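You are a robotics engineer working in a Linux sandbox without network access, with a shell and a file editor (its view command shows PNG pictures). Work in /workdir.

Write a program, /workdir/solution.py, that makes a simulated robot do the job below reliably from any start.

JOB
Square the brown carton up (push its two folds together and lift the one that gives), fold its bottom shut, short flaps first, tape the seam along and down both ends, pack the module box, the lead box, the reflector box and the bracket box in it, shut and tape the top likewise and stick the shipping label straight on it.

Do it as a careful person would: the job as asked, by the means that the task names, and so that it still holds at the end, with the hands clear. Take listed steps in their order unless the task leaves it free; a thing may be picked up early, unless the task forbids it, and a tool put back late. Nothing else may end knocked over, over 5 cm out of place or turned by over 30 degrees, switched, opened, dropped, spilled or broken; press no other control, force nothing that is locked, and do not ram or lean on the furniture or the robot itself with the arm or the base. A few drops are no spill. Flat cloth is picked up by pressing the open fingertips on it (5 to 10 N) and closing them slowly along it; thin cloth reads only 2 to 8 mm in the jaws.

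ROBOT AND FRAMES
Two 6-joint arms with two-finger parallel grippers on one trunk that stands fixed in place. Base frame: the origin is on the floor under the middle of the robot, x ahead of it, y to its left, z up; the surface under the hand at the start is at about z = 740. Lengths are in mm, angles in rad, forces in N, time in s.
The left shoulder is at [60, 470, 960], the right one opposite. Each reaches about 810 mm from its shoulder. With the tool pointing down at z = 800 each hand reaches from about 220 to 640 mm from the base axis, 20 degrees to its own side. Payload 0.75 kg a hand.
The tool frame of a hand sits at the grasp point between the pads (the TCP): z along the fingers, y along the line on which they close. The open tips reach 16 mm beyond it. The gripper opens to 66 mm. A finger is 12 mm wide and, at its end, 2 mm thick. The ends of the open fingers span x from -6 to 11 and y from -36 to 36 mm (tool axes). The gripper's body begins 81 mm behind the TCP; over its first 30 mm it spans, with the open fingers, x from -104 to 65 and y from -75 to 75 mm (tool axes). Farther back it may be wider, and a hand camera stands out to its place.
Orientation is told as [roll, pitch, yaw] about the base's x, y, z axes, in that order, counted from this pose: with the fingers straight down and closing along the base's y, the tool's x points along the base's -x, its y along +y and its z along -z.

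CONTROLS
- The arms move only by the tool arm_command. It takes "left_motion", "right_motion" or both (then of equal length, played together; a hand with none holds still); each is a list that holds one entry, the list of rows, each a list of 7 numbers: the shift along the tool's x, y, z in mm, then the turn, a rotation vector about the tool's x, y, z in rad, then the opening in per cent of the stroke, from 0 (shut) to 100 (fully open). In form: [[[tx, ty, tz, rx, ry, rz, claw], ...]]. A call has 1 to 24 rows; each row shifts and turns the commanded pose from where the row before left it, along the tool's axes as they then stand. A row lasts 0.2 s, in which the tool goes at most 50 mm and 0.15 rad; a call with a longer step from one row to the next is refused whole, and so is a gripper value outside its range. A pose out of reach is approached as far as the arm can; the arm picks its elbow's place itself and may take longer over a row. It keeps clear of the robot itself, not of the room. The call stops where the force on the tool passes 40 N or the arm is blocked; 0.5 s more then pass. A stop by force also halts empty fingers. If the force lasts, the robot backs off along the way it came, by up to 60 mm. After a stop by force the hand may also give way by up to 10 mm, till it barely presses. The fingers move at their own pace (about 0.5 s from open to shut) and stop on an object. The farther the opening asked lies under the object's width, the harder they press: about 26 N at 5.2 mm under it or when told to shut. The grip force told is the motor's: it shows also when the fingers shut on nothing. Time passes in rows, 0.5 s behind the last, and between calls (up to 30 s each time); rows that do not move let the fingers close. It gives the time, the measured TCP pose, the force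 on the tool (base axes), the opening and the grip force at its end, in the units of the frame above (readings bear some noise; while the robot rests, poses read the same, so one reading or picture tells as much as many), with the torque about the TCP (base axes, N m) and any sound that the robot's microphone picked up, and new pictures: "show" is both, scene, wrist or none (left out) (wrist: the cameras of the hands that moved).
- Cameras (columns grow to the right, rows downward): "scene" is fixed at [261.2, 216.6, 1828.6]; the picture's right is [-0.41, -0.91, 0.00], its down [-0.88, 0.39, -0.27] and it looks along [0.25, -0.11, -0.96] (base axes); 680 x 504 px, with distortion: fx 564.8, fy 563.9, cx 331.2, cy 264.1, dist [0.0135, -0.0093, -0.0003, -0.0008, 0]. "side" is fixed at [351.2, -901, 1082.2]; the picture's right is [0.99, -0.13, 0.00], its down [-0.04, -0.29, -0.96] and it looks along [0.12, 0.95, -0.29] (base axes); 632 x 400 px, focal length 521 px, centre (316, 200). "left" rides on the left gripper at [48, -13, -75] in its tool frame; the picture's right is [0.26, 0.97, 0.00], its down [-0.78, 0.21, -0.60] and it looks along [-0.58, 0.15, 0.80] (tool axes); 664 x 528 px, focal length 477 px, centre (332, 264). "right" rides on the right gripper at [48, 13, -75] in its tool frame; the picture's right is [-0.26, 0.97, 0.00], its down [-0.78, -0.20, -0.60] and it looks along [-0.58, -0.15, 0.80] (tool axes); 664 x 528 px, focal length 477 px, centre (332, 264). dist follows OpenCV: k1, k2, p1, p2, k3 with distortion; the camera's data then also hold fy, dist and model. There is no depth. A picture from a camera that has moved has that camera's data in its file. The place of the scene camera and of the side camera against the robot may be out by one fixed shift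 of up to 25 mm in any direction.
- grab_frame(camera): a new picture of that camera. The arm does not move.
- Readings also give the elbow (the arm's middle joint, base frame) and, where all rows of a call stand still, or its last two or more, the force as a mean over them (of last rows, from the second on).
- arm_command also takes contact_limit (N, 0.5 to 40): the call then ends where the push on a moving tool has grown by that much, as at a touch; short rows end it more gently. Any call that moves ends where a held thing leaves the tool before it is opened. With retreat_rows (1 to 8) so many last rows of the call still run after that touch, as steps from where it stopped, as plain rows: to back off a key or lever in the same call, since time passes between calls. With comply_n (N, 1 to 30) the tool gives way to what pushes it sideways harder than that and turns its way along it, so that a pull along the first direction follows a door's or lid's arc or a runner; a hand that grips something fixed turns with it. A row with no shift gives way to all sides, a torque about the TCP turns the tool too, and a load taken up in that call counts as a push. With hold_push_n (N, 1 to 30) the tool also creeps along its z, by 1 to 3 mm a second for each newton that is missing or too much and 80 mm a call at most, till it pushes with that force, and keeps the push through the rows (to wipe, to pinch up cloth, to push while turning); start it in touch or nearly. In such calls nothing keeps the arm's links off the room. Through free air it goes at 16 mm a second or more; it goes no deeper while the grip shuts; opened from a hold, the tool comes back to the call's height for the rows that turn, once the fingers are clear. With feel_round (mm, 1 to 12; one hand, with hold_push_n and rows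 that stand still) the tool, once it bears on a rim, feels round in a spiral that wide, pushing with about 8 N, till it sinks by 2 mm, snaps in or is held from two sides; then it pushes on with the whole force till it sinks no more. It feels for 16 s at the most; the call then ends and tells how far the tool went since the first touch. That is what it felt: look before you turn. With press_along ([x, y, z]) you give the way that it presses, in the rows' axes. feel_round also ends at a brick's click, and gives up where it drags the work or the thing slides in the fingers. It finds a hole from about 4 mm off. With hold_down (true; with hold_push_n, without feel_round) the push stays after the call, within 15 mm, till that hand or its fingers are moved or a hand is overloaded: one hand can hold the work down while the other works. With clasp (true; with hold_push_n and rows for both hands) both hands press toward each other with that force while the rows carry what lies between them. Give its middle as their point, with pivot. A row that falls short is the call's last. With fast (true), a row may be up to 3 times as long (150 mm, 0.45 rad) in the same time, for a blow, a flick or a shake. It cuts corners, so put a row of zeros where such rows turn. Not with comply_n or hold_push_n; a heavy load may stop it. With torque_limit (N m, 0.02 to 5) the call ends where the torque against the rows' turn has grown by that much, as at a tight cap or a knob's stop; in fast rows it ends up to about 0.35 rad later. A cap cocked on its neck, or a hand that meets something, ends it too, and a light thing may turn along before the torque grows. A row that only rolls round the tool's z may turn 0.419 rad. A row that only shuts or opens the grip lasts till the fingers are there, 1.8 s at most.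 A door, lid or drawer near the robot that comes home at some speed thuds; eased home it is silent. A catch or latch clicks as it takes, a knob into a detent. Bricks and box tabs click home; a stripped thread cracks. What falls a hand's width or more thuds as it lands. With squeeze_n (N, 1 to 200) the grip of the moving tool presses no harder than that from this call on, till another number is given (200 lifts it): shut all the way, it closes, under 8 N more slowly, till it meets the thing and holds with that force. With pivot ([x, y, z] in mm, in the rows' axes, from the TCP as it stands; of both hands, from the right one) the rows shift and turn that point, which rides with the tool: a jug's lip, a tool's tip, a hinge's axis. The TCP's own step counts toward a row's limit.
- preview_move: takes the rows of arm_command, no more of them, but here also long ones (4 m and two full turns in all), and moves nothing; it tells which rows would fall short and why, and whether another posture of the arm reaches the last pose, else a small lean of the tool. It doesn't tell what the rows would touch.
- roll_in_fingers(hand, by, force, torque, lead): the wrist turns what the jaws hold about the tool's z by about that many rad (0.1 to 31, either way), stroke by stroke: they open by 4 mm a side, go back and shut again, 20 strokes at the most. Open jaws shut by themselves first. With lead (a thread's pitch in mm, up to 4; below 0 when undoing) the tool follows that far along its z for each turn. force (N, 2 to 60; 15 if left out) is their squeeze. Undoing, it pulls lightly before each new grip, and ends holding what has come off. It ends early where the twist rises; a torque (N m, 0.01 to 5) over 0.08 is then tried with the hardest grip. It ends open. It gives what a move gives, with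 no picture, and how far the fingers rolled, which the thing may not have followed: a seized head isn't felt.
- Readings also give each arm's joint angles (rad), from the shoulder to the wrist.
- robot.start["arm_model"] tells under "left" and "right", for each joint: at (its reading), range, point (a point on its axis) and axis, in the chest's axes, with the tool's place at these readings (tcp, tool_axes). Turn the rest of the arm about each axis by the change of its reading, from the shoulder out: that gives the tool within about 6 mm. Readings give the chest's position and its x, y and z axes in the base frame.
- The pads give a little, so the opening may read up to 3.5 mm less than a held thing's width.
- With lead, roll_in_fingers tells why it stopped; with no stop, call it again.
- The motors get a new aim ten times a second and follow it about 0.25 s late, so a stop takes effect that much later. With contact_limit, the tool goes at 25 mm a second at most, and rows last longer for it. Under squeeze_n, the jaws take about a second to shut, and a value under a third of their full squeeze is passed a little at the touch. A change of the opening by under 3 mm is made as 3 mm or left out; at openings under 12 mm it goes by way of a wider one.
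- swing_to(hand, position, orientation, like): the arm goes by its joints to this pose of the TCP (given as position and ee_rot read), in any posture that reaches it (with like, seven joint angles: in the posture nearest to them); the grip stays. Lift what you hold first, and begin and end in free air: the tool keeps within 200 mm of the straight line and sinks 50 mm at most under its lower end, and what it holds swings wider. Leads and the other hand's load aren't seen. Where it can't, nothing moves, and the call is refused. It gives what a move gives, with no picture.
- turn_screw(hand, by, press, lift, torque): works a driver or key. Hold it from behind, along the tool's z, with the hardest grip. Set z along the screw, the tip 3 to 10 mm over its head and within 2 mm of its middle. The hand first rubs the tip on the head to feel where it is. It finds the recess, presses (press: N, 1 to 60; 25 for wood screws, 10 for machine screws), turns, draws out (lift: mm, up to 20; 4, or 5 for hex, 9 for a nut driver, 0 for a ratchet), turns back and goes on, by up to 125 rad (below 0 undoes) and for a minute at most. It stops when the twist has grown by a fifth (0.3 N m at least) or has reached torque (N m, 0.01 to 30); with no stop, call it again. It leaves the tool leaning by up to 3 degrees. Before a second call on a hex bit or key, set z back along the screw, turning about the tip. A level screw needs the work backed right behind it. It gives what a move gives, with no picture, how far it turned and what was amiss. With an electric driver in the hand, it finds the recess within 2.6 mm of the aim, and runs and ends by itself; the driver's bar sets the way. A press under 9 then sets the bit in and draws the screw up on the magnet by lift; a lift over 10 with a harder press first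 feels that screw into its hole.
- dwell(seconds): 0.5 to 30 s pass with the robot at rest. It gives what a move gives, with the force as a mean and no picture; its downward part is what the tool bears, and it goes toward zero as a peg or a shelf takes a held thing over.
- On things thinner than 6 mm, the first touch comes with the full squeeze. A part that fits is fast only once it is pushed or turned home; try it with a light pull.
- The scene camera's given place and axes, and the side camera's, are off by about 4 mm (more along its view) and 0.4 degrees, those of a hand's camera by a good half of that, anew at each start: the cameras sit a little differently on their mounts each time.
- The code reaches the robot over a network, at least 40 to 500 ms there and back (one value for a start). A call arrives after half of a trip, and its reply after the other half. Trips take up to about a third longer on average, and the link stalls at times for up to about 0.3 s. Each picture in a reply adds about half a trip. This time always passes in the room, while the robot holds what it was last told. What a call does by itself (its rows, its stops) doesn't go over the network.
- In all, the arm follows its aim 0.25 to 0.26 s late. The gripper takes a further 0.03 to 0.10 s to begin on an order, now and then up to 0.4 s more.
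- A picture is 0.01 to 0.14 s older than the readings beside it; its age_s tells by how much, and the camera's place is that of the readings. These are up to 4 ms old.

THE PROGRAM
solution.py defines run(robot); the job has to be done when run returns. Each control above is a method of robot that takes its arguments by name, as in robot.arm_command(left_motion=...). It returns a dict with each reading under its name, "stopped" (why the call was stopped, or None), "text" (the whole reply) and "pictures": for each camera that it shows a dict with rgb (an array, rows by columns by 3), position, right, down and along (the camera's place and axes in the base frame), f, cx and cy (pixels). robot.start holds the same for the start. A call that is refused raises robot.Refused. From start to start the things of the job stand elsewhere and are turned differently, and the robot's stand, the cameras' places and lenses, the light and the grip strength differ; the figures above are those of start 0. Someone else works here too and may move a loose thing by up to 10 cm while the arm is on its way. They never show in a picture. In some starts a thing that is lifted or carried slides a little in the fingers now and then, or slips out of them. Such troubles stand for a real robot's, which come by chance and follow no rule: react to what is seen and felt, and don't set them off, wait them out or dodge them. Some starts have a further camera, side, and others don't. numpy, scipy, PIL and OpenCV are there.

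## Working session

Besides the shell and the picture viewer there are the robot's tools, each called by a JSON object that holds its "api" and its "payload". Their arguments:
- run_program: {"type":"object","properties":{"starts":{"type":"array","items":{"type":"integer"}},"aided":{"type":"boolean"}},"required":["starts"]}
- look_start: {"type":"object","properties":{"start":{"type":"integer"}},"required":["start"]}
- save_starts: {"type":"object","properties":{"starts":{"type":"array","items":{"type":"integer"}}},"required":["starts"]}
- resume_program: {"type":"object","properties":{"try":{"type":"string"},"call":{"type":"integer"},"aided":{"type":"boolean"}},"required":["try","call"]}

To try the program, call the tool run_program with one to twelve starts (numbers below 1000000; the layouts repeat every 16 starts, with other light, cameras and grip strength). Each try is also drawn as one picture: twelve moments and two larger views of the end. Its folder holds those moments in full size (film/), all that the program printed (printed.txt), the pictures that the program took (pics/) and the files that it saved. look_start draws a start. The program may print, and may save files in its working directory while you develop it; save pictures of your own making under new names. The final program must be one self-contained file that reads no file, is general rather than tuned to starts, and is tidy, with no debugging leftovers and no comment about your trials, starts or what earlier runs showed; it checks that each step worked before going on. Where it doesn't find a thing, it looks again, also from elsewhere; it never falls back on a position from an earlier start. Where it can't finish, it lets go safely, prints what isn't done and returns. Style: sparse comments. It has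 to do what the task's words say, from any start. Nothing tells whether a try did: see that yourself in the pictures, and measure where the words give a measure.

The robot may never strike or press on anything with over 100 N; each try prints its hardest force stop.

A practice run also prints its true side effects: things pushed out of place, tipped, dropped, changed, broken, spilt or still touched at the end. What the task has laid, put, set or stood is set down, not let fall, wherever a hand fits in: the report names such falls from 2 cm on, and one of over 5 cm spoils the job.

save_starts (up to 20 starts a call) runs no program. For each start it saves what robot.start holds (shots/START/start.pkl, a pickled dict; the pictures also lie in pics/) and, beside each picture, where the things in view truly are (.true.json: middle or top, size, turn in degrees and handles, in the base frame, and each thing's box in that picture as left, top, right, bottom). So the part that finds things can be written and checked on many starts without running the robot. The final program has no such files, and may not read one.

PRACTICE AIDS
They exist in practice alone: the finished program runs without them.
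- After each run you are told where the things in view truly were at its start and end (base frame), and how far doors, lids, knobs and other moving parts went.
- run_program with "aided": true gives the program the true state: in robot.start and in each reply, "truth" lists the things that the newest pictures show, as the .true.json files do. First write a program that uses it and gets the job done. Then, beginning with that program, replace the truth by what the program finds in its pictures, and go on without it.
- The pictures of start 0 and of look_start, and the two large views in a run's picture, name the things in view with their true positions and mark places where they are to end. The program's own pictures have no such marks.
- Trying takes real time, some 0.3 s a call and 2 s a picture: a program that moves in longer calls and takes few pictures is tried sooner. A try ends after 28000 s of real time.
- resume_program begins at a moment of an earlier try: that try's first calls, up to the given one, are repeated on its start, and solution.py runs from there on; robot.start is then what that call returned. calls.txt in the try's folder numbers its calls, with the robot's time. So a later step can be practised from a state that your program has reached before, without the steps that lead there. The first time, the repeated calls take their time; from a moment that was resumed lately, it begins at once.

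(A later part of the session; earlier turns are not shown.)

View /workdir/tmp/m.png

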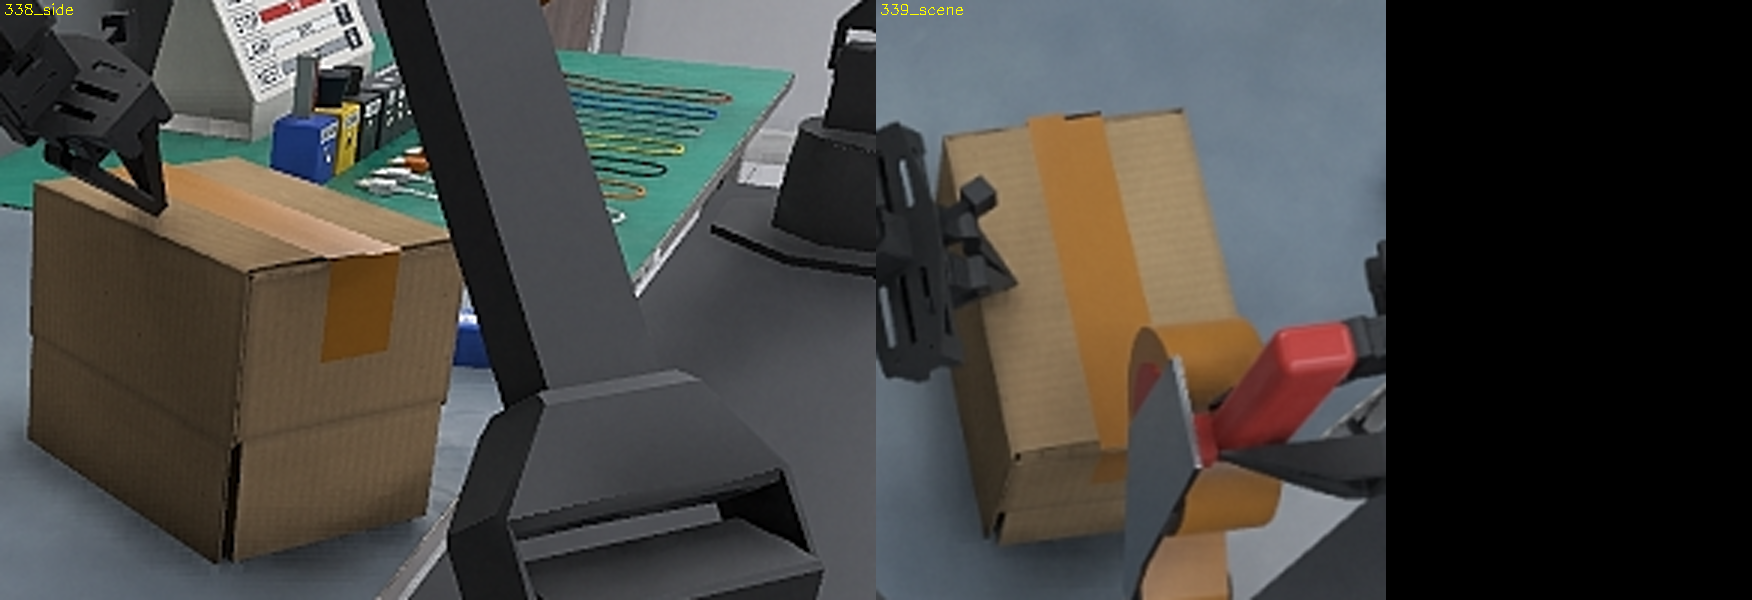

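```bash
cd /workdir; cat src/e_things.py src/g_flaps.py
```

```text
# ---------------------------------------------------------------- the things of the job

BOXES = {"module box": (150, 58, 36), "lead box": (80, 55, 30),
         "reflector box": (70, 52, 22), "bracket box": (76, 44, 32)}
# hue from, hue to, least saturation
TINTS = {"module box": (17, 37, 0.52), "lead box": (41, 66, 0.42), "reflector box": (-18, 14, 0.4),
         "bracket box": (210, 242, 0.42), "tape gun": (-18, 14, 0.42)}
WEIGHTS = {"module box": 1.5, "lead box": 0.6, "reflector box": 0.3, "bracket box": 0.6, "tape gun": 3.5, "label": 0.0}
ROLLER, ROLL, HANDLE = vec(142, -50, 0), vec(37, 9.5, 0), vec(-88.5, -18, 0)
GUN_LEVEL, LABEL_LEVEL = 29.0, 75.0
LABEL = (114, 76, 0.4)
BOARD, BOARD_LEAN = (427, 305), rad(30)
CARD_THICK = 3.4
# heights of the long flaps' hinges, standing on the open top flaps and on the shut bottom
BOTTOM_UP, UPRIGHT = FLAP + HEIGHT, HEIGHT + CARD_THICK / 2


def gun_solids(T):
    return [Solid(T @ pose(ROLL), (106, 106, 58), 53), Solid(T @ pose(HANDLE), (130, 22, 34)),
            Solid(T @ pose(ROLLER), (24, 24, 54), 12), Solid(T @ pose((108, -22, 0), rot_z(-0.6)), (85, 44, 54))]


def gun_red(T):
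    return [Solid(T @ pose(ROLL + 24.5 * EZ), (72, 72, 2), 36), Solid(T @ pose(HANDLE), (129, 22, 34), 3)]


def board_plate(T, thick=4.0):
    return [Solid(T @ pose(R=rot_y(BOARD_LEAN)) @ pose((thick / 2, 0, BOARD[1] / 2)), (thick, *BOARD))]


class Carton:
    """Where the carton is and how it is folded. Its frame has x along the seam and z toward the open end.

    Sides 0 to 3 face +y, -x, -y and +x. Angles are in degrees.
    """

    def __init__(self, place, level=BOTTOM_UP, angle=90.0, lying=False, short=0.0, long=0.0):
        self.place, self.level, self.angle, self.lying = place, level, angle, lying
        self.short, self.long = short, long

    def but(self, **changes):
        return Carton(**{**vars(self), **changes})

    def facing_away(self):
        """The same carton with its x pointing away from the robot."""
        return self.but(place=self.place @ pose(R=rot_z(np.pi * (self.place[0, 0] < 0))))

    def frame(self):
        """A lying carton's place is the middle of the wall beneath, with x toward its top flaps."""
        if not self.lying:
            return self.place
        a = rad(self.angle)
        return self.place @ pose((RIM_X, -WIDTH / 2 * np.cos(a), WIDTH / 2 * np.sin(a) + CARD_THICK),
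                                 np.column_stack([-EY, EZ, -EX]))

    def top(self):
        """A frame in the middle of the shut flaps' upper face."""
        return self.place @ pose((0, 0, self.level + CARD_THICK / 2))

    def corner(self, k):
        a = rad(self.angle)
        ahead = LENGTH / 2 * (1 - 2 * (k % 2)) + WIDTH / 2 * np.cos(a)
        return vec(ahead, WIDTH / 2 * np.sin(a), 0) * (1 - 2 * (k % 4 // 2))

    def wall(self, k):
        """A frame at the foot of a side, in the middle of the card, with x inward."""
        a, b = self.corner(k), self.corner(k + 1)
        along = unit(a - b)
        inward = np.cross(along, EZ)
        return self.frame() @ pose((a + b - CARD_THICK * inward) / 2, np.column_stack([inward, along, EZ]))

    def flap(self, k, fold):
        """A frame in a flap's hinge, with z along the flap and x out of its inner face."""
        return self.wall(k) @ pose((0, 0, self.level - 4 * (k % 2)), rot_y(rad(fold)))

    def panels(self, thick=CARD_THICK, sides=range(4)):
        """Walls and flaps, thickened outward."""
        found, out = [], (CARD_THICK - thick) / 2
        for k in sides:
            span, fold = (WIDTH, self.short) if k % 2 else (LENGTH, self.long)
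            overlap = 2 * CARD_THICK * np.sin(rad(self.angle))
            found += [Solid(self.wall(k) @ pose((out, 0, self.level / 2)), (thick, span + overlap, self.level)),
                      Solid(self.flap(k, fold) @ pose((out, 0, FLAP / 2)), (thick, span - 6, FLAP))]
        return found

    def seen(self):
        floor = [Solid(self.place @ pose((0, 0, 4)), (LENGTH, WIDTH, 8))] * int(self.level == UPRIGHT)
        return self.panels() + floor

    def bulk(self):
        T = self.place
        corners = apply(inv(T), np.vstack([panel.corners() for panel in self.panels()]))
        low, high = corners.min(0), corners.max(0)
        return Solid(T @ pose((low + high) / 2), high - low)


def flat_values(T):
    return vec(T[0, 3], T[1, 3], heading(T))


class Job:
    """What is known of the table, and the looking that keeps it up to date."""

    def __init__(self, rig):
        self.rig = rig
        self.rng = np.random.default_rng(1)
        self.carton = self.board = self.edge = self.feeder = self.label = None
        self.places, self.sizes = {}, {name: vec(*size) for name, size in {**BOXES, "label": LABEL}.items()}
        self.loose = ["tape gun", "label", *BOXES]
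        self.packed = {}
        self.held = {}
        self.way_back = {}
        self.gun_home = None
        self.fallen = set()

    def body(self, name, T):
        return gun_solids(T) if name == "tape gun" else [Solid(T, self.sizes[name])]

    def things(self, *skip):
        feeder = [Solid(self.feeder @ pose((36, 0, -LABEL_LEVEL / 2)), (112, 124, LABEL_LEVEL))] if self.feeder is not None else []
        return feeder + [solid for name, T in self.places.items() if name not in skip for solid in self.body(name, T)]

    def solids(self, *skip):
        """All that stands on the table but the carton."""
        return self.things(*skip) + board_plate(self.board, 120.0)

    def in_hands(self, skip=None):
        return [solid for arm, (name, hold) in self.held.items() if arm is not skip
                for solid in self.body(name, arm.place() @ inv(hold))]

    def take_up(self, arm, name, hold):
        """Notes that a hand holds a thing; hold is the tool's pose in the thing's frame."""
        self.held[arm] = name, hold
        self.places.pop(name, None)
        arm.carried = np.vstack([solid.points(30) if solid.radius == 0 else solid.corners()
                                 for solid in self.body(name, inv(hold))])
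        arm.load = [(-WEIGHTS[name] * EZ, apply(inv(hold), (15 * (name == "tape gun"), 0, 0)))]

    def let_go(self, arm):
        self.held.pop(arm, None)
        arm.carried, arm.load = np.zeros((0, 3)), []

    def check_grip(self, arm):
        name, hold = self.held[arm]
        if arm.width < 12:
            self.let_go(arm)
            self.fallen.add(name)
            raise Failed(f"the {name} has slipped out of the fingers")

    def put_back(self, arm):
        """Sets what a hand holds down where it came from."""
        name, hold = self.held[arm]
        places, opening = self.way_back[arm]
        way = [T @ hold for T in places]
        self.go(arm, posture_for(arm, way[::-1], arm.aim)[1])
        self.rig.play({arm: way[::-1]})
        self.let_go(arm)
        self.rig.grip(arm, opening)
        self.places[name] = places[0]
        self.rig.move(arm, way[0] @ pose((0, 0, -60)), step=12)

    def go(self, arm, posture, opening=None):
        """Takes an arm through free air to a posture."""
        if opening is not None and abs(arm.claw * STROKE / 100 - opening) > 1:
            self.rig.grip(arm, opening)
        carton = self.carton.panels() if self.carton.long < -20 else [self.carton.bulk()]
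        # The gun's weight would twist it in fingers that point up or down, so the wrist flips with the forearm level.
        level = arm in self.held and self.held[arm][0] == "tape gun"
        flip = [rad(vec(5, 10, 85, np.copysign(90, q[3]), np.copysign(25, q[4]), -np.copysign(90, q[3])))
                for q in (arm.aim, posture)]
        for goal in flip * int(level and arm.aim[4] * posture[4] < 0) + [posture]:
            travel(self.rig, arm, goal, self.solids() + self.in_hands(arm) + carton, level)

    def park(self, *arms):
        for arm in arms or self.rig.arms:
            if arm not in self.held and np.abs(arm.aim - parked(arm)).max() > 0.05:
                self.go(arm, parked(arm))

    def peek(self, arm, target, directions, distance=260.0):
        """A hand camera's picture of the target; directions list (azimuth, tilt) as for lean, best first."""
        options = []
        for k, (azimuth, tilt) in enumerate(directions):
            for spin in (180, 0, 90, 270):
                T = aim_camera(arm, target - distance * lean(azimuth, tilt), target, rad(azimuth + spin + 1))
                options.append((k / 4, [T], None))
        solids = self.solids() + self.in_hands() + [self.carton.bulk(), TOP] + arm_solids(self.rig.other(arm))
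        self.go(arm, choose(arm, options, OPEN_HAND, solids, 40)[1], STROKE)
        self.rig.wait(0.5)
        return self.rig.look(arm)

    def overlook(self, arm, target):
        """A picture of the target from above, on the arm's side of it."""
        toward = azimuth_of(target - arm.shoulder)
        return self.peek(arm, target, [(toward + turn, tilt) for tilt in (30, 45, 15) for turn in (0, 30, -30)], 330)

    def hidden(self, view, solids):
        arms = [solid for arm in self.rig.arms if arm is not view.arm for solid in arm_solids(arm)]
        return grown(view.shade(arms + [PLATE]), 4) | grown(view.shade(solids), 2) | view.fingers()

    def on_table(self, point):
        return self.edge - 20 < point[0] < self.edge + 560 and abs(point[1]) < 680

    def patches(self, view, name):
        """Where a picture has this thing's colour, the middles of those patches, and where it could be hidden."""
        alike = [] if name == "label" else self.things(name, "label") + self.in_hands()
        hidden = self.hidden(view, alike + [self.carton.bulk()])
        return *blobs((view.pale() if name == "label" else view.tinted(*TINTS[name])) & ~hidden, 120), hidden

    def sight(self, view, name, in_sight=0.6):
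        """Looks for a thing in a picture, first where it was. Tells whether it is found."""
        mask, middles, hidden = self.patches(view, name)
        if name in BOXES:
            a, b, c = BOXES[name]
            forms = [(size, size[2] / 2) for size in (self.sizes[name], *map(np.array, ((a, b, c), (a, c, b), (b, c, a))))]
        else:
            forms = [(LABEL, LABEL_LEVEL) if name == "label" else (None, GUN_LEVEL)]

        def guesses(size, level):
            points = [view.on_plane(middle, TABLE + (2 * level - 4 if size is None else level)) for middle in middles]
            yaws = rad(np.arange(-180, 180, 15) if size is None else np.arange(-90, 90, 30))
            return [vec(*(p - rot_z(yaw) @ ROLL * (size is None))[:2], yaw)
                    for p in points if self.on_table(p) for yaw in yaws]

        trials = [(*forms[0], [flat_values(self.places[name])], in_sight)] if name in self.places else []
        for size, level, starts, least in trials + [(*form, guesses(*form), 0.8) for form in forms]:
            def shape(x):
                T = planar(*x, TABLE + level)
                return gun_red(T) if size is None else [Solid(T, size)]

            fit, share, x = best_fit(view, mask, hidden, shape, starts, (30, 30, 0.5), 3)
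            if fit > 0.82 and share > least:
                self.places[name] = planar(*x, TABLE + level)
                if name in BOXES:
                    self.sizes[name] = size
                elif name == "label":
                    self.places[name] = self.feeder = toward_feeder(view, self.places[name])
                return True
        return False

    def sight_carton(self, view, expected, free=(), wide=True):
        """Fits each of these cartons to a picture, with some of its angles free. Gives the best, or None."""
        mask = cv2.GaussianBlur(view.warmth(), (0, 0), 0.7) > 0.052
        if self.label is not None:
            mask |= blobs(view.pale() & ~view.shade(board_plate(self.board)), 300)[0]
        hidden = self.hidden(view, self.things("label") + self.in_hands() + board_plate(self.board))
        spread = (30, 30, 0.3, *[15] * len(free))
        shifts = [np.r_[dx, dy, rad(turn), [0] * len(free)] for dx in range(-120, 121, 40)
                  for dy in range(-120, 121, 40) for turn in (-40, -20, 0, 20, 40)]
        best = (0.88, None)
        for steps in ([0], shifts)[:1 + wide]:
            for carton in expected:
                def moved(x):
                    return carton.but(place=planar(*x[:3]), **dict(zip(free, x[3:])))

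                first = np.r_[flat_values(carton.place), [getattr(carton, name) for name in free]]
                fit, share, x = best_fit(view, mask, hidden, lambda v: moved(v).seen(),
                                         [first + step for step in steps], spread, 4)
                if fit > best[0] and share > 0.3:
                    best = (fit, moved(x))
            if best[0] > 0.93:
                break
        return best[1]

    def sight_fixtures(self, view):
        """Finds the table's front edge and the instruction board."""
        xs, ys = np.arange(120, 420, 2.0), np.arange(-450, 450, 4.0)
        top = view.flatten(pose((0, 0, TABLE)), xs, ys, np.float32(view.tinted(185, 240, 0.09)))
        self.edge = xs[np.argmax(np.convolve(top.mean(1) > 0.25, np.ones(10))[9:] > 9.5)]
        guesses = [vec(self.edge + dx, y, 0) for dx in (440, 490, 540) for y in range(-200, 201, 80)]
        fit, _, x = best_fit(view, blobs(view.pale(), 6000)[0], self.hidden(view, []),
                             lambda v: board_plate(planar(*v)), guesses, (40, 60, 0.2))
        check(fit > 0.75, "the instruction board is not in sight")
        self.board = planar(*x)

    def glance(self):
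        """Makes sure, from where the arms are, that nothing has been moved meanwhile."""
        view = self.rig.look()
        for name, T in [(name, self.places[name]) for name in self.loose if name in self.places]:
            mask, _, hidden = self.patches(view, name)
            fit, share = agreement(view, gun_red(T) if name == "tape gun" else self.body(name, T), mask, hidden)
            check(fit > 0.3 or share < 0.6, f"the {name} was moved")
            if fit < 0.7 and self.sight(view, name, 0.85):
                check(apart(T, self.places[name])[0] < 25, f"the {name} was moved")
        seen = self.sight_carton(view, [self.carton], wide=False)
        if seen is None:
            seen = self.sight_carton(view, [self.carton])
        check(seen is None or apart(seen.place, self.carton.place)[0] < 25, "the carton was moved")

    def find(self, name, view):
        """Finds a thing in the scene picture or, failing that, with the hands' cameras."""
        if self.sight(view, name):
            return
        spots = [vec(self.edge + dx, y, TABLE) for y in (300, -300, 500, -500, 100, -100) for dx in (120, 300)]
        for spot in ([self.places[name][:3, 3]] if name in self.places else []) + spots:
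            arm = self.rig.left if spot[1] > 0 else self.rig.right
            try:
                found = arm not in self.held and self.sight(self.overlook(arm, spot), name)
            except Failed:
                continue
            self.park(arm)
            if found:
                return
        raise Failed(f"the {name} is nowhere in sight")

    def survey(self, *expected, free=(), wanted=()):
        """Stands back and looks at the whole table. The carton has to be one of those expected."""
        self.park()
        view, expected = self.rig.look(), expected or [self.carton]
        for _ in range(2):
            for name in self.loose:
                self.sight(view, name)
            seen = self.sight_carton(view, expected, free)
            if seen is None or apart(seen.place, self.carton.place)[0] < 25:
                break
            self.carton = seen
        for arm in self.rig.arms:
            if seen is None and arm not in self.held:
                seen = self.sight_carton(self.overlook(arm, self.carton.bulk().T[:3, 3]), expected, free)
                self.park(arm)
        check(seen, "the carton is not as it should be")
        self.carton = seen
        for name in wanted:
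            self.find(name, view)


def toward_feeder(view, T):
    """The label's frame, turned so that its x points to the dark feeder under it."""
    ends = [view.flatten(T, side * np.arange(63.0, 78, 3), np.arange(-40.0, 41, 8)).mean() for side in (1, -1)]
    return T if ends[0] <= ends[1] else T @ pose(R=rot_z(np.pi))


def take_stock(job):
    job.sight_fixtures(job.rig.look())
    job.survey(wanted=job.loose)


# ---------------------------------------------------------------- flaps, and turning the carton

SHORT, LONG = (1, 3), (0, 2)
HAND_BUT_TIPS = np.vstack([BODY, finger_points(0, 25)])


def sides_for(rig, carton, pair):
    """Gives each arm the one of two opposite sides that lies toward it."""
    return dict(zip(rig.arms, sorted(pair, key=lambda k: -carton.wall(k)[1, 3])))


def choose_pair(job, options, points, solids, enough=20.0):
    """Chooses for both arms from options(arm), so that the hands also keep clear of each other."""
    for first in (job.rig.right, job.rig.left):
        second = job.rig.other(first)
        try:
            (poses, tag), posture = choose(first, [(c, P, (P, tag)) for c, P, tag in options(first)], points, solids, enough)
            moving = [hand_solids(T, 0) for T in poses]
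            return {first: (tag, posture), second: choose(second, options(second), points, solids, enough, moving)}
        except Failed:
            continue
    raise Failed("the two hands find no way to get there together")


def on_flap(carton, k, fold, grasp, out=0.0):
    """Shut fingertips on the outer face of a flap. grasp: the hand's turn from square on, its tilt, its closing line."""
    turn, tilt, across = grasp
    wall, flap = carton.wall(k), carton.flap(k, fold)
    tilt = np.interp(fold, [-60, -10, 90, 140], [84, tilt, tilt, 12 + abs(turn) / 5])
    R = wall[:3, :3] @ tool_axes(lean(turn, tilt), across)
    return touch(apply(flap, (-CARD_THICK / 2, 0, np.interp(fold, [90, 140], [56, 51]))), -flap[:3, 0], R, out)


def fold_reached(carton, k, arm):
    x, _, z = apply(inv(carton.flap(k, 0)) @ arm.place(), TIP)
    return np.degrees(np.arctan2(x, z)) + 4


def plan_flaps(job, carton, pair, far):
    sides = sides_for(job.rig, carton, pair)
    first = min(carton.long if pair == LONG else carton.short, 0.0) - 4
    beside = carton.but(level=carton.level - 10).panels(20, LONG) * (pair == SHORT)

    def options(arm):
        found = []
        for turn in (0, 25, -25, 50, -50):
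            for tilt in (32, 45):
                for across in (EX, -EX, EY, -EY):
                    grasp = (turn, tilt, across)
                    poses = [on_flap(carton, sides[arm], first, grasp, 25)]
                    poses += [on_flap(carton, sides[arm], fold, grasp) for fold in np.linspace(first, far, 7)]
                    found.append((abs(turn) / 50 + (pair == LONG) * (abs(across[0]) + (45 - tilt) / 40), poses, grasp))
        return found

    return sides, first, choose_pair(job, options, HAND_BUT_TIPS, job.solids() + beside + carton.panels()[::2], 14)


def fold_flaps(job, pair, far, seconds):
    """Pushes two opposite flaps in to `far` degrees at once and holds them there, so that the creases set."""
    rig, carton = job.rig, job.carton
    sides, first, plans = plan_flaps(job, carton, pair, far)
    for arm, (_, posture) in plans.items():
        job.go(arm, posture, 0)
    job.glance()

    def push(steps, forces):
        rig.play({arm: [on_flap(carton, k, fold, plans[arm][0], out) for fold, out, _ in steps] for arm, k in sides.items()},
                 loads={arm: [[(-carton.flap(k, fold)[:3, 0] * forces[arm] * share, TIP)] for fold, _, share in steps]
                        for arm, k in sides.items()})

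    forces = dict.fromkeys(rig.arms, 6.0 if pair == LONG else 4.0)
    push([(first, out, 0) for out in (18, 12, 6, 2)], forces)
    for begin, end in zip((first, 36, 70), (36, 70, far)):
        push([(fold, 0, np.interp(fold, [first + 4, first + 30], [0, 1])) for fold in np.linspace(begin, end, 3 + int((end - begin) / 5))], forces)
        more = dict(forces)
        for _ in range(5):
            behind = [arm for arm, k in sides.items() if fold_reached(carton, k, arm) < end - (4 if end == far else 12)]
            if not behind:
                break
            more.update({arm: more[arm] + 3 for arm in behind})
            push([(end, 0, 1)] * 2, more)
    reached = min(fold_reached(carton, k, arm) for arm, k in sides.items())
    rig.wait(seconds)
    rest = 88.0 if pair == SHORT else 52.0
    push([(fold, 0, 0) for fold in np.arange(far - 3, rest - 30, -6)] + [(rest - 30, 15, 0), (rest - 30, 35, 0)], forces)
    check(reached > far - 14, "the flaps do not go down")
    job.carton = carton.but(angle=90.0, **{"short" if pair == SHORT else "long": rest})


def fold_short_flaps(job):
    job.survey()
    arrange(job, lambda carton: plan_flaps(job, carton, SHORT, 138.0) and 0, (-55, -70, -42, 70, -90))
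    fold_flaps(job, SHORT, 138.0, 180)


def fold_long_flaps(job):
    job.survey(wanted=["tape gun"])
    arrange(job, lambda carton: taping_cost(job, carton), (-28, -36, -20, -44))
    fold_flaps(job, LONG, 91.0, 120)


def spread_flaps(job):
    """Bends the long top flaps outward, to let a hand in."""
    rig = job.rig
    job.survey(free=("long",))
    carton = job.carton
    sides = sides_for(rig, carton, LONG)

    def hand(arm, fold, out, up, grasp):
        flap = carton.flap(sides[arm], fold)
        R = carton.wall(sides[arm])[:3, :3] @ tool_axes(lean(*grasp), -EY)
        return shifted(touch(apply(flap, (CARD_THICK / 2, 0, 60)), flap[:3, 0], R, out), up * EZ)

    first = min(carton.long, 0.0)
    steps = [(first, 17, up) for up in (50, 36, 24, 12, 0)] + [(first, out, 0) for out in (13, 9)]
    steps += [(fold, np.interp(fold, [-30, 0], [0, 7]), 0) for fold in np.linspace(first - 4, -96, 22)]
    steps += [(-96, 0, 0)] * 40 + [(fold, 3, 0) for fold in range(-90, -41, 8)] + [(-40, 8, up) for up in (10, 30, 50)]
    plans = choose_pair(job, lambda arm: [(abs(turn) / 60 + tilt / 30, [hand(arm, *step, (turn, tilt)) for step in steps[:30:4]], (turn, tilt))
                                          for turn in (0, 50, -50) for tilt in (10, 16, 22)], SHUT_HAND, job.solids(), 12)
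    for arm, (_, posture) in plans.items():
        job.go(arm, posture, 0)
    job.glance()
    job.carton = carton.but(long=-50.0)
    rig.play({arm: [hand(arm, *step, plans[arm][0]) for step in steps] for arm in rig.arms},
             loads={arm: [[(carton.flap(k, fold)[:3, 0] * np.interp(n, [7, 11, 68, 69], [0, 5, 5, 0]), TIP)]
                          for n, (fold, _, _) in enumerate(steps)] for arm, k in sides.items()})
    job.survey(free=("long",))
    check(job.carton.long < -38, "the top flaps do not stay spread")


def sweep_room(job, places):
    """The least room that the carton's walls have at these places."""
    corners = [job.carton.corner(k) for k in range(5)]
    rim = np.vstack([np.linspace(a, b, 12) for a, b in zip(corners, corners[1:])])
    return room(places, np.vstack([rim + z * EZ for z in (10, 70)]), job.solids()) - CARD_THICK


def plan_swivel(job, target):
    """Both hands' postures and ways to take the carton between the fingertips and turn and shift it.
    Spread flaps are pinched instead of the walls beneath them."""
    carton, here = job.carton, job.carton.place
    turn = wrap(heading(target) - heading(here), np.pi)
    turn += np.pi * (turn < -rad(75))
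    steps = [(0, out) for out in (35, 27, 19, 12, 7, 3, 0, -2, -4, -5, -5, -5)]
    steps += [(t, -5) for t in np.linspace(0, 1, 6 + int(abs(turn) * 9 + apart(here, target)[0] / 12))]
    steps += [(1, out) for out in (-5, -5, -5, 0, 5, 15, 25, 35)]
    keys = steps[:1] + [(t, 0) for t in np.linspace(0, 1, 5)] + steps[-1:]
    placed = {t: carton.but(place=planar(*blend(here, target, t)[:2, 3], heading(here) + t * turn)) for t, _ in keys + steps}
    check(sweep_room(job, [placed[t].place for t, _ in steps[11:-7]]) > 0, "there is no room to turn the carton")

    def plan(pair):
        pinched = pair == LONG and carton.long < -20
        frames = {arm: {t: placed[t].flap(k, carton.long) if pinched else placed[t].wall(k) for t in placed}
                  for arm, k in sides_for(job.rig, placed[0.5], pair).items()}

        def hand(arm, t, out, first, last, tilt, roll):
            F, swerve = frames[arm][t], first + t * (last - first)
            if pinched:
                return F @ tip_at((0, 0, FLAP - 17 + out), rot_x(rad(swerve)) @ stance(90, 0, roll))
            return touch(apply(F, (-CARD_THICK / 2, 0, carton.level - 30)), -F[:3, 0], F[:3, :3] @ stance(swerve, tilt, roll), out)

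        grasps = [(a, b, tilt, roll) for a in (-40, -20, 0, 20, 40) for b in (-40, -20, 0, 20, 40)
                  for tilt in (58, 42)[:2 - pinched] for roll in (0, 180)]
        plans = choose_pair(job, lambda arm: [((abs(g[0]) + abs(g[1]) + abs(58 - g[2])) / 90, [hand(arm, *key, *g) for key in keys], g)
                                              for g in grasps], OPEN_HAND if pinched else SHUT_HAND, job.solids() + [TOP])
        openings = [34 * pinched * (not 8 <= k < len(steps) - 8) for k in range(1, len(steps))]
        return 0, (openings, {arm: (posture, [hand(arm, *step, *grasp) for step in steps[1:]])
                              for arm, (grasp, posture) in plans.items()})

    return cheapest(plan, [(abs(placed[0.5].wall(pair[0])[0, 0]), pair) for pair in (LONG, SHORT)])


def swivel(job, target):
    openings, plans = plan_swivel(job, target)
    for arm, (posture, _) in plans.items():
        job.go(arm, posture, openings[0])
    job.glance()
    job.carton = job.carton.but(place=target)
    job.rig.play({arm: way for arm, (_, way) in plans.items()}, dict.fromkeys(plans, openings))


def arrange(job, cost_of, azimuths, best_y=-10):
    """Turns and shifts the carton till cost_of finds the next step easy enough. The best azimuth comes first."""
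    def plan(place):
        cost = cost_of(job.carton.but(place=place))
        plan_swivel(job, place)
        return cost, place

    for limit in (1.5, 2.5, 4):
        try:
            if job.carton.place[0, 3] > job.edge + 62 and cost_of(job.carton) < limit:
                return
        except Failed:
            pass
        candidates = []
        for k, azimuth in enumerate(azimuths):
            for x in np.arange(max(345, job.edge + 85), 441, 18):
                for y in range(-130, 111, 24):
                    place = planar(x, y, rad(azimuth))
                    spare = sweep_room(job, [place])
                    if spare > 8:
                        candidates.append((0.35 * k + abs(x - 395) / 50 + abs(y - best_y) / 90 + max(0.0, 1 - spare / 50) ** 2, place))
        swivel(job, cheapest(plan, candidates, 120))
        job.survey()
    cost_of(job.carton)


def plan_flip(job, carton):
    """Both hands' ways to clasp the carton by its long walls, lift it, turn it end over end and set it down."""
    place = carton.facing_away().place
    rising = [(z, 0, np.interp(z, [RIM_X, 215], [20, 0])) for z in np.linspace(RIM_X, 215, 12)]
    heights = [*np.linspace(215, 70, 16), *np.arange(66, UPRIGHT - HEIGHT / 2 - 2, -4)]
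    sinking = [(z, np.pi, np.interp(z, [100, 200], [-36, 0])) for z in heights]
    steps = ([(*rising[0], out) for out in (30, 22, 14, 8, 3, 0, -2, -4)]
             + [(*step, -4) for step in rising + [(215, a, 0) for a in np.linspace(0, np.pi, 32)] + sinking]
             + [(*sinking[-1], out) for out in (-4, 0, 6, 16, 30)])
    check(place[0, 3] < job.board[0, 3] - 140, "the carton stands too near the board")

    def hand(arm, sense, roll, z, turn, tilt, out):
        R = stance(-90 * arm.side, 90 - tilt, roll)
        return place @ pose(z * EZ, rot_y(sense * turn)) @ touch(arm.side * (WIDTH / 2 + CARD_THICK) * EY, arm.side * EY, R, out)

    def plan(sense):
        rated = {arm: rate(arm, [(0, [hand(arm, sense, roll, *step) for step in steps[::5] + steps[-1:]], roll) for roll in (0, 180)],
                           OPEN_HAND, job.solids() + [TOP]) for arm in job.rig.arms}
        cost = sum(cost for cost, _, _ in rated.values()) / 3
        return cost, (cost, {arm: (posture, [hand(arm, sense, roll, *step) for step in steps],
                                   [[(place[:3, 1] * arm.side * 6 * (out < -3), TIP)] for *_, out in steps])
                             for arm, (_, roll, posture) in rated.items()})

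    return cheapest(plan, [(0, 1), (0, -1)])


def turn_over(job):
    """Either way up the carton has the same outline; the tape tells which side is on top."""
    job.survey()
    if seam_taped(job) > 0.5:
        arrange(job, lambda carton: plan_flip(job, carton)[0], (-10, 5, -22), 35)
        _, plans = plan_flip(job, job.carton)
        for arm, (posture, _, _) in plans.items():
            job.go(arm, posture, 56)
        job.glance()
        job.rig.play({arm: plan[1] for arm, plan in plans.items()}, loads={arm: plan[2] for arm, plan in plans.items()})
        job.survey()
        check(seam_taped(job) < 0.5, "the carton is not turned over")
    job.carton = Carton(job.carton.place, UPRIGHT)
```

```bash
cd /workdir; cat src/f_square.py src/k_run.py; cat tmp/dry.py
```

```text
# ---------------------------------------------------------------- squaring up

PIN_Y = -15.0


def lower_finger(azimuth, tilt, up, opening):
    """Axes and lower fingertip of a leaning hand that has one finger above the other."""
    return tool_axes(lean(azimuth, tilt), up * EZ), vec(3, -up * max(opening / 2 + 1.3, 2.25), 16)


def held_at(frame, point, finger):
    return frame @ tip_at(point, *finger)


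def tip_of(arm, frame, finger):
    return apply(inv(frame) @ arm.place(), finger[1])


def feel_table(rig, frame, spots):
    """The heights at which fingertips read when they rest on the table; spots: {arm: (x, y, finger)}."""
    for z, step in ((8, 12), (-3, 3)):
        rig.play({arm: line(arm.goal(), held_at(frame, (x, y, z), finger), step) for arm, (x, y, finger) in spots.items()})
    rig.play({arm: [arm.goal()] * 2 for arm in spots},
             loads={arm: [[(4 * EZ, spot[2][1])]] * 2 for arm, spot in spots.items()})
    heights = [tip_of(arm, frame, spot[2])[2] for arm, spot in spots.items()]
    check(np.abs(heights).max() < 6.5, "a fingertip has not come down on the table")
    return heights


def right_fold(angle):
    return vec(0, -LENGTH / 2 - WIDTH * np.cos(rad(angle)), WIDTH * np.sin(rad(angle)))


def under_fold(x, angle):
    """Where a fingertip bears on the lower wall, just inside the right fold."""
    slope = rad(max(angle, 42))
    return np.maximum(right_fold(angle) + (x, 13 * np.cos(slope), -13 * np.sin(slope)), (-np.inf, -np.inf, 0))


def plan_fold_grip(job, arm, frames):
    y = LENGTH / 2 if arm.side > 0 else right_fold(job.carton.angle)[1]
    options = []
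    for x in (-30, -60, 0, 30, -90):
        for tilt in (14, 5, 24):
            for up in (1, -1):
                finger = lower_finger(-90 * arm.side, tilt, up, 0)
                spots = [(frames[0], 14, 70), (frames[0], 14, 0), (frames[1], 10, 0), (frames[1], 10, 70)]
                poses = [held_at(F, (x, y + arm.side * out, z), finger) for F, out, z in spots]
                options.append((abs(x + 30) / 60 + abs(tilt - 14) / 30, poses[:2] + line(*poses[1:3]) + poses[3:], (x, y, finger)))
    return choose(arm, options, SHUT_HAND, job.solids(), 12)


def plan_pin(job, F):
    options = []
    for azimuth in (0, -10):
        for up in (1, -1):
            steep, flat = (lower_finger(azimuth, tilt, up, 0) for tilt in (30, 47))
            poses = [held_at(F, (x, PIN_Y, z), finger) for x, z, finger in
                     ((-138, 50, steep), (-138, 0, steep), (-123, 4, flat), (-140, 20, flat))]
            options.append((-azimuth / 10 - up / 4, poses, (steep, flat)))
    return choose(job.rig.left, options, SHUT_HAND, job.solids(), 10)


def plan_lift(job, F):
    options = []
    for x in (-105, -85):
        for azimuth in (90, 75, 60):
            for tilt in (42, 36):
                for up in (1, -1):
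                    finger = lower_finger(azimuth, tilt, up, STROKE)
                    spots = [(x, -268, 70), (x, -268, 0)] + [under_fold(x, a) for a in (2, 20, 45, 70, 90, 112)]
                    cost = (x + 105) / 30 + (90 - azimuth) / 40 + (42 - tilt) / 12 - up / 10
                    options.append((cost, [held_at(F, spot, finger) for spot in spots], (x, finger)))
    return choose(job.rig.right, options, OPEN_HAND, job.solids(), 12)


def plan_stand(job, lying):
    """The left hand's way from the pinch on the upper flap till the carton stands on its top flaps."""
    F = lying.place
    standing = lying.but(place=F @ planar(-40, -40, -np.pi / 2, 0), lying=False)
    first, last = (carton.frame() @ pose((0, 0, RIM_X + z)) for carton, z in ((lying, 0), (standing, 2)))
    way = [shifted(blend(first, last, t), (20 * np.sin(np.pi * t) ** 0.5 + 45 * np.sin(np.pi * t)) * EZ)
           for t in np.linspace(0, 1, 13)[2:-1]] + [last]
    rim = apply(lying.flap(0, 0), (0, 0, FLAP - 20))
    options = []
    for azimuth in (-30, -20, -40, -10):
        for shift in (20, 50, -10):
            for up in (1, -1):
                pinch = pose(rim + shift * F[:3, 1], F[:3, :3] @ tool_axes(lean(azimuth, 90), up * EZ))
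                pitched = nudged(pinch, np.r_[0, 0, 0, F[:3, 1] * rad(12)])
                poses = [pitched @ pose((0, 0, -50)), pitched] + [T @ inv(first) @ pinch for T in way]
                poses.append(poses[-1] @ pose((0, 0, -50)))
                options.append((abs(azimuth + 30) / 40 + abs(shift - 20) / 60, poses, poses))
    return standing, *choose(job.rig.left, options, OPEN_HAND, job.solids() + [TOP])


def plan_flat_place(job):
    """Where the flat carton has to lie for both hands to open it and stand it up."""
    here = job.carton.place
    rim = inv(here) @ job.carton.bulk().T
    points = apply(rim, block(*[(-half, half) for half in job.carton.bulk().size / 2], 18))
    least = min(8.0, room([here], points, job.solids()) - 2)
    options = [(0.0, here)] if 455 < here[0, 3] < 482 and abs(heading(here)) < rad(4) else []
    for x in (468, 456, 478):
        for y in here[1, 3] + np.arange(-90, 91, 15):
            for yaw in (0, 6, -6):
                F = planar(x, y, rad(yaw))
                spare = room([F], points, job.solids())
                if spare > least and room(line(here, F, 15, 0.05), points, job.solids()) > least:
                    cost = abs(x - 468) / 30 + abs(y - 60) / 100 + abs(yaw) / 8 + 2 * max(0, 1 - spare / 35) ** 2
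                    options.append((cost + 0.1, F))
    for _, F in sorted(options, key=lambda option: option[0])[:25]:
        try:
            plan_pin(job, F), plan_lift(job, F), plan_stand(job, job.carton.but(place=F, angle=46))
            return F, F is not here and [plan_fold_grip(job, arm, (here, F)) for arm in job.rig.arms]
        except Failed:
            continue
    raise Failed("there is no room to open the carton")


def slide_flat(job):
    """Takes the flat carton between the fingertips by its two folds and slides it to where it is opened."""
    rig = job.rig
    here = job.carton.place
    target, plans = plan_flat_place(job)
    if not plans:
        return
    grips = {arm: grip for arm, (grip, _) in zip(rig.arms, plans)}
    for arm, (_, posture) in zip(rig.arms, plans):
        job.go(arm, posture, 0)
    job.glance()
    heights = feel_table(rig, here, {arm: (x, y + 14 * arm.side, finger) for arm, (x, y, finger) in grips.items()})

    def both(F, out, up):
        return {arm: held_at(F, (x, y + arm.side * out, z + up), finger)
                for (arm, (x, y, finger)), z in zip(grips.items(), heights)}

    def go(F, out, up, step):
        rig.play({arm: line(arm.goal(), T, step) for arm, T in both(F, out, up).items()})

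    go(here, 14, 1, 3)
    go(here, -2, 1, 3)
    job.carton.place = target
    rig.play({arm: [both(F, -2, 1)[arm] for F in line(here, target, 6, 0.025)] for arm in rig.arms})
    go(target, 10, 1, 4)
    go(target, 10, 70, 15)


def pin_flap(rig, F, finger, table):
    """Presses the left fingertips on the strip of the lower flap that stands out under the upper one."""
    arm = rig.left
    for x in (-123.5, -122, -125, -120.5):
        rig.move(arm, held_at(F, (-138, PIN_Y, table + 8), finger), held_at(F, (-135, PIN_Y, table + 6), finger), step=4)
        rig.settle(arm, within=0.8)
        rig.move(arm, held_at(F, (x - 1.5, PIN_Y, table + 5.5), finger), step=2)
        rig.move(arm, held_at(F, (x, PIN_Y, table + 2), finger), step=1.5)
        arm.load = [(14 * EZ, finger[1])]
        rig.play({arm: [arm.goal()] * 2})
        if 1.3 < tip_of(arm, F, finger)[2] - table < 5.2:
            return x
        arm.load = []
        rig.move(arm, shifted(arm.goal(), 12 * EZ), step=4)
    raise Failed("the fingertips do not get onto the lower flap")


def lift_fold(job):
    """Holds the lower wall down, lifts the right fold and pushes it toward the left one till the creases give."""
    rig = job.rig
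    left, right = rig.arms
    seen = job.sight_carton(job.overlook(left, apply(job.carton.place, (-60, -50, 0))), [job.carton])
    check(seen and apart(seen.place, job.carton.place)[0] < 25, "the flat carton is not where it was slid")
    job.carton, F = seen, seen.place
    (steep, flat), pin_posture = plan_pin(job, F)
    (x, finger), lift_posture = plan_lift(job, F)
    job.go(left, pin_posture, 0)
    job.go(right, lift_posture, STROKE)
    job.glance()
    pin_table, table = feel_table(rig, F, {left: (-138, PIN_Y, steep), right: (x, -268, finger)})
    pinned = pin_flap(rig, F, steep, pin_table)

    def lift(*angles):
        rig.play({right: [held_at(F, under_fold(x, a) + table * EZ, finger) for a in angles]})

    def leave(angles):
        if len(angles):
            lift(*angles)
        rig.move(right, shifted(right.goal(), F[:3, :3] @ (0, -45, 0)), shifted(right.goal(), F[:3, :3] @ (0, -60, 90)), step=15)

    def unpin():
        left.load = []
        rig.move(left, shifted(left.goal(), 8 * EZ), step=4)
        rig.move(left, *(shifted(left.goal(), F[:3, :3] @ d) for d in ((-15, 0, 6), (-28, 0, 30), (-28, 0, 120))), step=12)

    rig.move(right, held_at(F, (x, -266, table + 0.5), finger), held_at(F, under_fold(x, 2) + table * EZ, finger), step=2)
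    lift(*range(3, 13))
    left.load = [(11 * EZ, steep[1])]
    rig.move(left, held_at(F, (pinned + 1, PIN_Y, pin_table + 2), flat), step=2, turn=0.03)
    lift(*range(13, 25))
    seen = job.sight_carton(rig.look(right), [job.carton.but(angle=22.0)], ("angle",), wide=False)
    if not (seen and seen.angle > 17 and np.all(np.abs(apply(inv(F), seen.place[:3, 3])) < (14, 8, 1))):
        lift(*range(22, 1, -2))
        rig.move(right, held_at(F, (x, -268, table + 2), finger), held_at(F, (x, -268, 70), finger), step=8)
        unpin()
        raise Failed("the fold has not given")
    job.carton.angle = 46.0
    lift(*range(26, 113, 3), *range(106, 62, -6))
    unpin()
    leave(range(60, 35, -5))


def open_flat(job):
    job.survey(job.carton, job.carton.but(angle=2.0), job.carton.but(angle=40.0), free=("angle",))
    if job.carton.angle < 35:
        if job.carton.angle < 4:
            job.survey(job.carton.but(angle=2.0))
        slide_flat(job)
        lift_fold(job)
        job.survey(free=("angle",))
        check(job.carton.angle > 35, "the carton has fallen flat again")


def stand_up(job):
    """Pinches the upper flap and stands the carton on its top flaps."""
    rig, arm = job.rig, job.rig.left
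    if job.carton.lying:
        standing, poses, posture = plan_stand(job, job.carton)
        expected = [standing.but(angle=57.0), job.carton]
        job.go(arm, posture, STROKE)
        job.glance()
        rig.move(arm, poses[1], step=15)
        try:
            check(rig.grip(arm, 0) < 12, "the fingers have not met the flap")
            rig.move(arm, *poses[2:-1], step=15, turn=0.08)
            job.carton = expected[0]
        finally:
            rig.grip(arm, 50)
            rig.move(arm, arm.goal() @ pose((0, 0, -50)))
            job.survey(*expected, free=("angle",))
    check(not job.carton.lying, "the carton does not stand")


def diagonal_of(angle):
    """The azimuth of the diagonal through the folds, against the seam."""
    return azimuth_of(Carton(None, angle=angle).corner(0))


def squeeze(job, far):
    """Takes the standing carton's two folds between open fingers and pushes them together to this angle."""
    rig, carton = job.rig, job.carton
    middle, first = carton.place[:2, 3], carton.angle
    diagonal = (np.degrees(heading(carton.place)) + diagonal_of(first)) % 180
    goal = vec(max(400.0, job.edge + 100), middle[1])

    def state(angle, t):
        yaw = diagonal + t * (103 - diagonal) - diagonal_of(angle)
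        return carton.but(place=planar(*(middle + t * (goal - middle)), rad(yaw)), angle=angle)

    def hand(arm, angle, t, out, opening, tilt, roll):
        now, half = state(angle, t), rad(angle / 2)
        inward = 180 + angle / 2
        depth = opening / 2 / np.tan(half) - CARD_THICK / np.sin(half) - 2.5 - out
        point = now.corner(0) + depth * lean(inward, 90) + 160 * EZ
        return now.place @ pose(R=rot_z(np.pi * (arm.side < 0))) @ tip_at(point, stance(inward, tilt, roll))

    def snug(angle):
        """Fingers set wide would wedge a sharp fold shut."""
        return np.clip(4 * round(6 * np.tan(rad(angle / 2))), 16, 40)

    closing = [(first, 0, out, snug(first)) for out in (28, 21, 14, 8, 4, 4, 4, 4, 0)]
    pushing = [(angle, t, 0, snug(angle)) for t, angle in np.linspace((0, first), (1, far), 22)[1:]]
    easing = [(angle, 1, 0, 40) for angle in (far, *np.arange(far, 80, -4))] + [(82, 1, 20, 40), (82, 1, 45, 40)]
    holds = {}
    for arm in rig.arms:
        keys = [(first, 0, 36, snug(first))] + pushing[::4] + easing[-1:]
        options = [(abs(tilt - 65) / 20 + (roll == 0) / 4, [hand(arm, *key, tilt, roll) for key in keys], (tilt, roll))
                   for tilt in (65, 55) for roll in (180, 0)]
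        holds[arm], posture = choose(arm, options, OPEN_HAND, job.solids())
        job.go(arm, posture, 44)
    job.glance()
    job.carton = state(90.0, 1)
    steps = closing + pushing + easing
    openings = [44] * 5 + [step[3] for step in steps[5:]]
    rig.play({arm: [hand(arm, *step, *holds[arm]) for step in steps] for arm in rig.arms}, dict.fromkeys(rig.arms, openings))


def make_square(job):
    """Over-bends the creases, further each time, till the carton stays square."""
    far = 125.0
    job.survey(job.carton, job.carton.but(angle=60.0), free=("angle",))
    for _ in range(4):
        if job.carton.angle > 88:
            break
        squeeze(job, far)
        job.survey(free=("angle",))
        far = min(134.0, far + 90.5 - job.carton.angle)
    check(abs(job.carton.angle - 90) < 6, "the carton does not stay square")


# ---------------------------------------------------------------- the whole job

def back_off(job):
    """Takes each hand away from what it may be touching."""
    rig = job.rig
    for arm in rig.arms:
        arm.load = arm.load[:1] * (arm in job.held)
        here, solids = arm.place(), job.solids() + [job.carton.bulk()] if job.board is not None else []
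        if room([here], np.vstack([OPEN_HAND, arm.carried]), solids + [TOP]) < 25:
            for back, up in ((45, 45), (45, 10), (20, 40), (15, 0)):
                try:
                    rig.move(arm, here @ pose((0, 0, -back / 3)), shifted(here @ pose((0, 0, -back)), up * EZ), step=8)
                    break
                except (Failed, rig.robot.Refused):
                    continue


def attempt(job, step, *arguments, tries=4):
    for left in range(tries, 0, -1):
        try:
            return step(job, *arguments)
        except Exception as trouble:
            print(f"{step.__name__.replace('_', ' ')}: {trouble}")
            back_off(job)
            if left == 1:
                raise


def stand_back(job):
    """Leaves both hands empty and clear."""
    for arm in job.rig.arms:
        try:
            if arm in job.held:
                job.put_back(arm)
            if job.board is not None:
                job.park(arm)
        except Exception as trouble:
            print(f"standing back: {trouble}")


STEPS = [("finding the things", [(calibrate,), (take_stock,)]),
         ("squaring the carton", [(open_flat,), (stand_up,), (make_square,)]),
         ("shutting the bottom", [(fold_short_flaps,), (fold_long_flaps,)]),
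         ("taping the bottom", [(tape_seam,)]),
         ("packing", [(turn_over,), (spread_flaps,), (pack, "module box"), (shove_module,),
                      (pack, "lead box"), (pack, "reflector box"), (pack, "bracket box")]),
         ("shutting the top", [(fold_short_flaps,), (fold_long_flaps,)]),
         ("taping the top", [(tape_seam,)]),
         ("labelling", [(stick_label,)])]


def run(robot):
    job = Job(Rig(robot))
    for n, (_, steps) in enumerate(STEPS):
        try:
            for step in steps:
                attempt(job, *step)
        except Exception:
            print("Not done:", ", ".join(name for name, _ in STEPS[n:]))
            break
    stand_back(job)
# kinematic dry run with perfect perception: python3 tmp/dry.py layouts...
import sys
exec(open('/workdir/tmp/lib.py').read())
TR = pickle.load(open('/workdir/tmp/layouts.pkl', 'rb'))
class Fake:
    class Refused(Exception): pass
    def __init__(s, n): s.start = pickle.load(open(f'/workdir/shots/{n}/start.pkl', 'rb')); s.t = 0; s.calls = 0
    def reply(s, **k):
        r = dict(time=s.t, stopped=None, text='heard: rip snap', pictures={}, truth=[])
        for a in RIG.arms:
            T = a.forward(a.aim); r[a.name + '_position'] = T[:3, 3]; r[a.name + '_ee_rot'] = Rotation.from_matrix(T[:3, :3] @ DOWN).as_euler('xyz'); r[a.name + '_joint angles'] = np.insert(a.aim, 2, 0)
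            w = 0
            for name, P in list(JOB.places.items()):
                if name == 'tape gun' and np.linalg.norm(apply(P, (-39, -18, 0)) - T[:3, 3]) < 15: w = 22
                if name in BOXES and distances([Solid(P, JOB.sizes[name])], T[:3, 3])[0] < 8 and s.open[a.name]: w = np.abs(T[:3, 1] @ P[:3, :3]) @ JOB.sizes[name]
            if a in JOB.held: w = a.width
            r[a.name + '_gripper_width'] = max(a.claw * .66, w); r[a.name + '_contact_force'] = r[a.name + '_ft_torque'] = [0, 0, 0]
            s.open[a.name] = r[a.name + '_gripper_width'] > 10
        s.calls += 1
        return r
    open = dict(left=True, right=True)
    arm_command = swing_to = dwell = grab_frame = reply
def fake_survey(job, *expected, free=(), wanted=()):
    job.park()
    c = job.carton
    if c.lying and c.angle > 30: c.angle = 45.0
    if 'drawn' in vars(job): job.places[job.drawn[0]] = job.drawn[1]; del job.drawn
Job.survey = fake_survey; Job.glance = lambda job: None
Job.sight = lambda *a: True
Job.sight_carton = lambda job, view, expected, *a, **k: expected[0]
Rig.look = lambda *a: None
tape_on = lambda *a: np.ones(3)
def seam_taped(job):
    job.n_seam = getattr(job, 'n_seam', 0) + 1
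    return 0.0 if job.n_seam == 3 else 1.0
sight_label = lambda job, T: T
sight_roller = lambda job: None
Job.look_in_hand = lambda *a: None
_draw = draw_near
def draw_near(job, name):
    B = job.places[name]; job.drawn = (name, shifted(B, -75 * unit((B[:3, 3] - job.rig.left.shoulder) * (1, 1, 0)))); print('   (draw near)', name); _draw(job, name)
def dry(n, verbose=False):
    global RIG, JOB
    robot = Fake(n % 16); RIG = Rig(robot); JOB = job = Job(RIG); L = TR[n]
    job.edge, job.board, job.carton = L['edge'], planar(*L['board']), Carton(planar(*L['carton']), angle=2.0, lying=True)
    job.places = {k: v.copy() for k, v in L['places'].items()}; job.feeder = job.places['label']
    for a in RIG.arms: RIG.swing(a, parked(a))
    out = []
    for k, step in list(enumerate(FLAT_STEPS))[2:]:
        t = time.process_time(); c = robot.calls
        try: step[0](job, *step[1:])
        except Failed as e:
            print(n, 'FAILED', k, step[0].__name__, step[1:], e, [f'{f.name}:{f.lineno}' for f in traceback.extract_tb(e.__traceback__)][1:], _told(job.carton)); return job
        if verbose: print(' ', k, step[0].__name__, f'{time.process_time() - t:.1f}s {robot.calls - c} calls', _told(job.carton))
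    stand_back(job)
    print(n, 'ok', robot.calls, 'calls', _told(job.carton), {k[:3]: v[:2, 3].round() for k, v in job.packed.items()})
    return job
if __name__ == '__main__':
    ns = [int(a) for a in sys.argv[1:]] or range(16)
    for n in ns: dry(n, len(ns) == 1); sys.stdout.flush()
```

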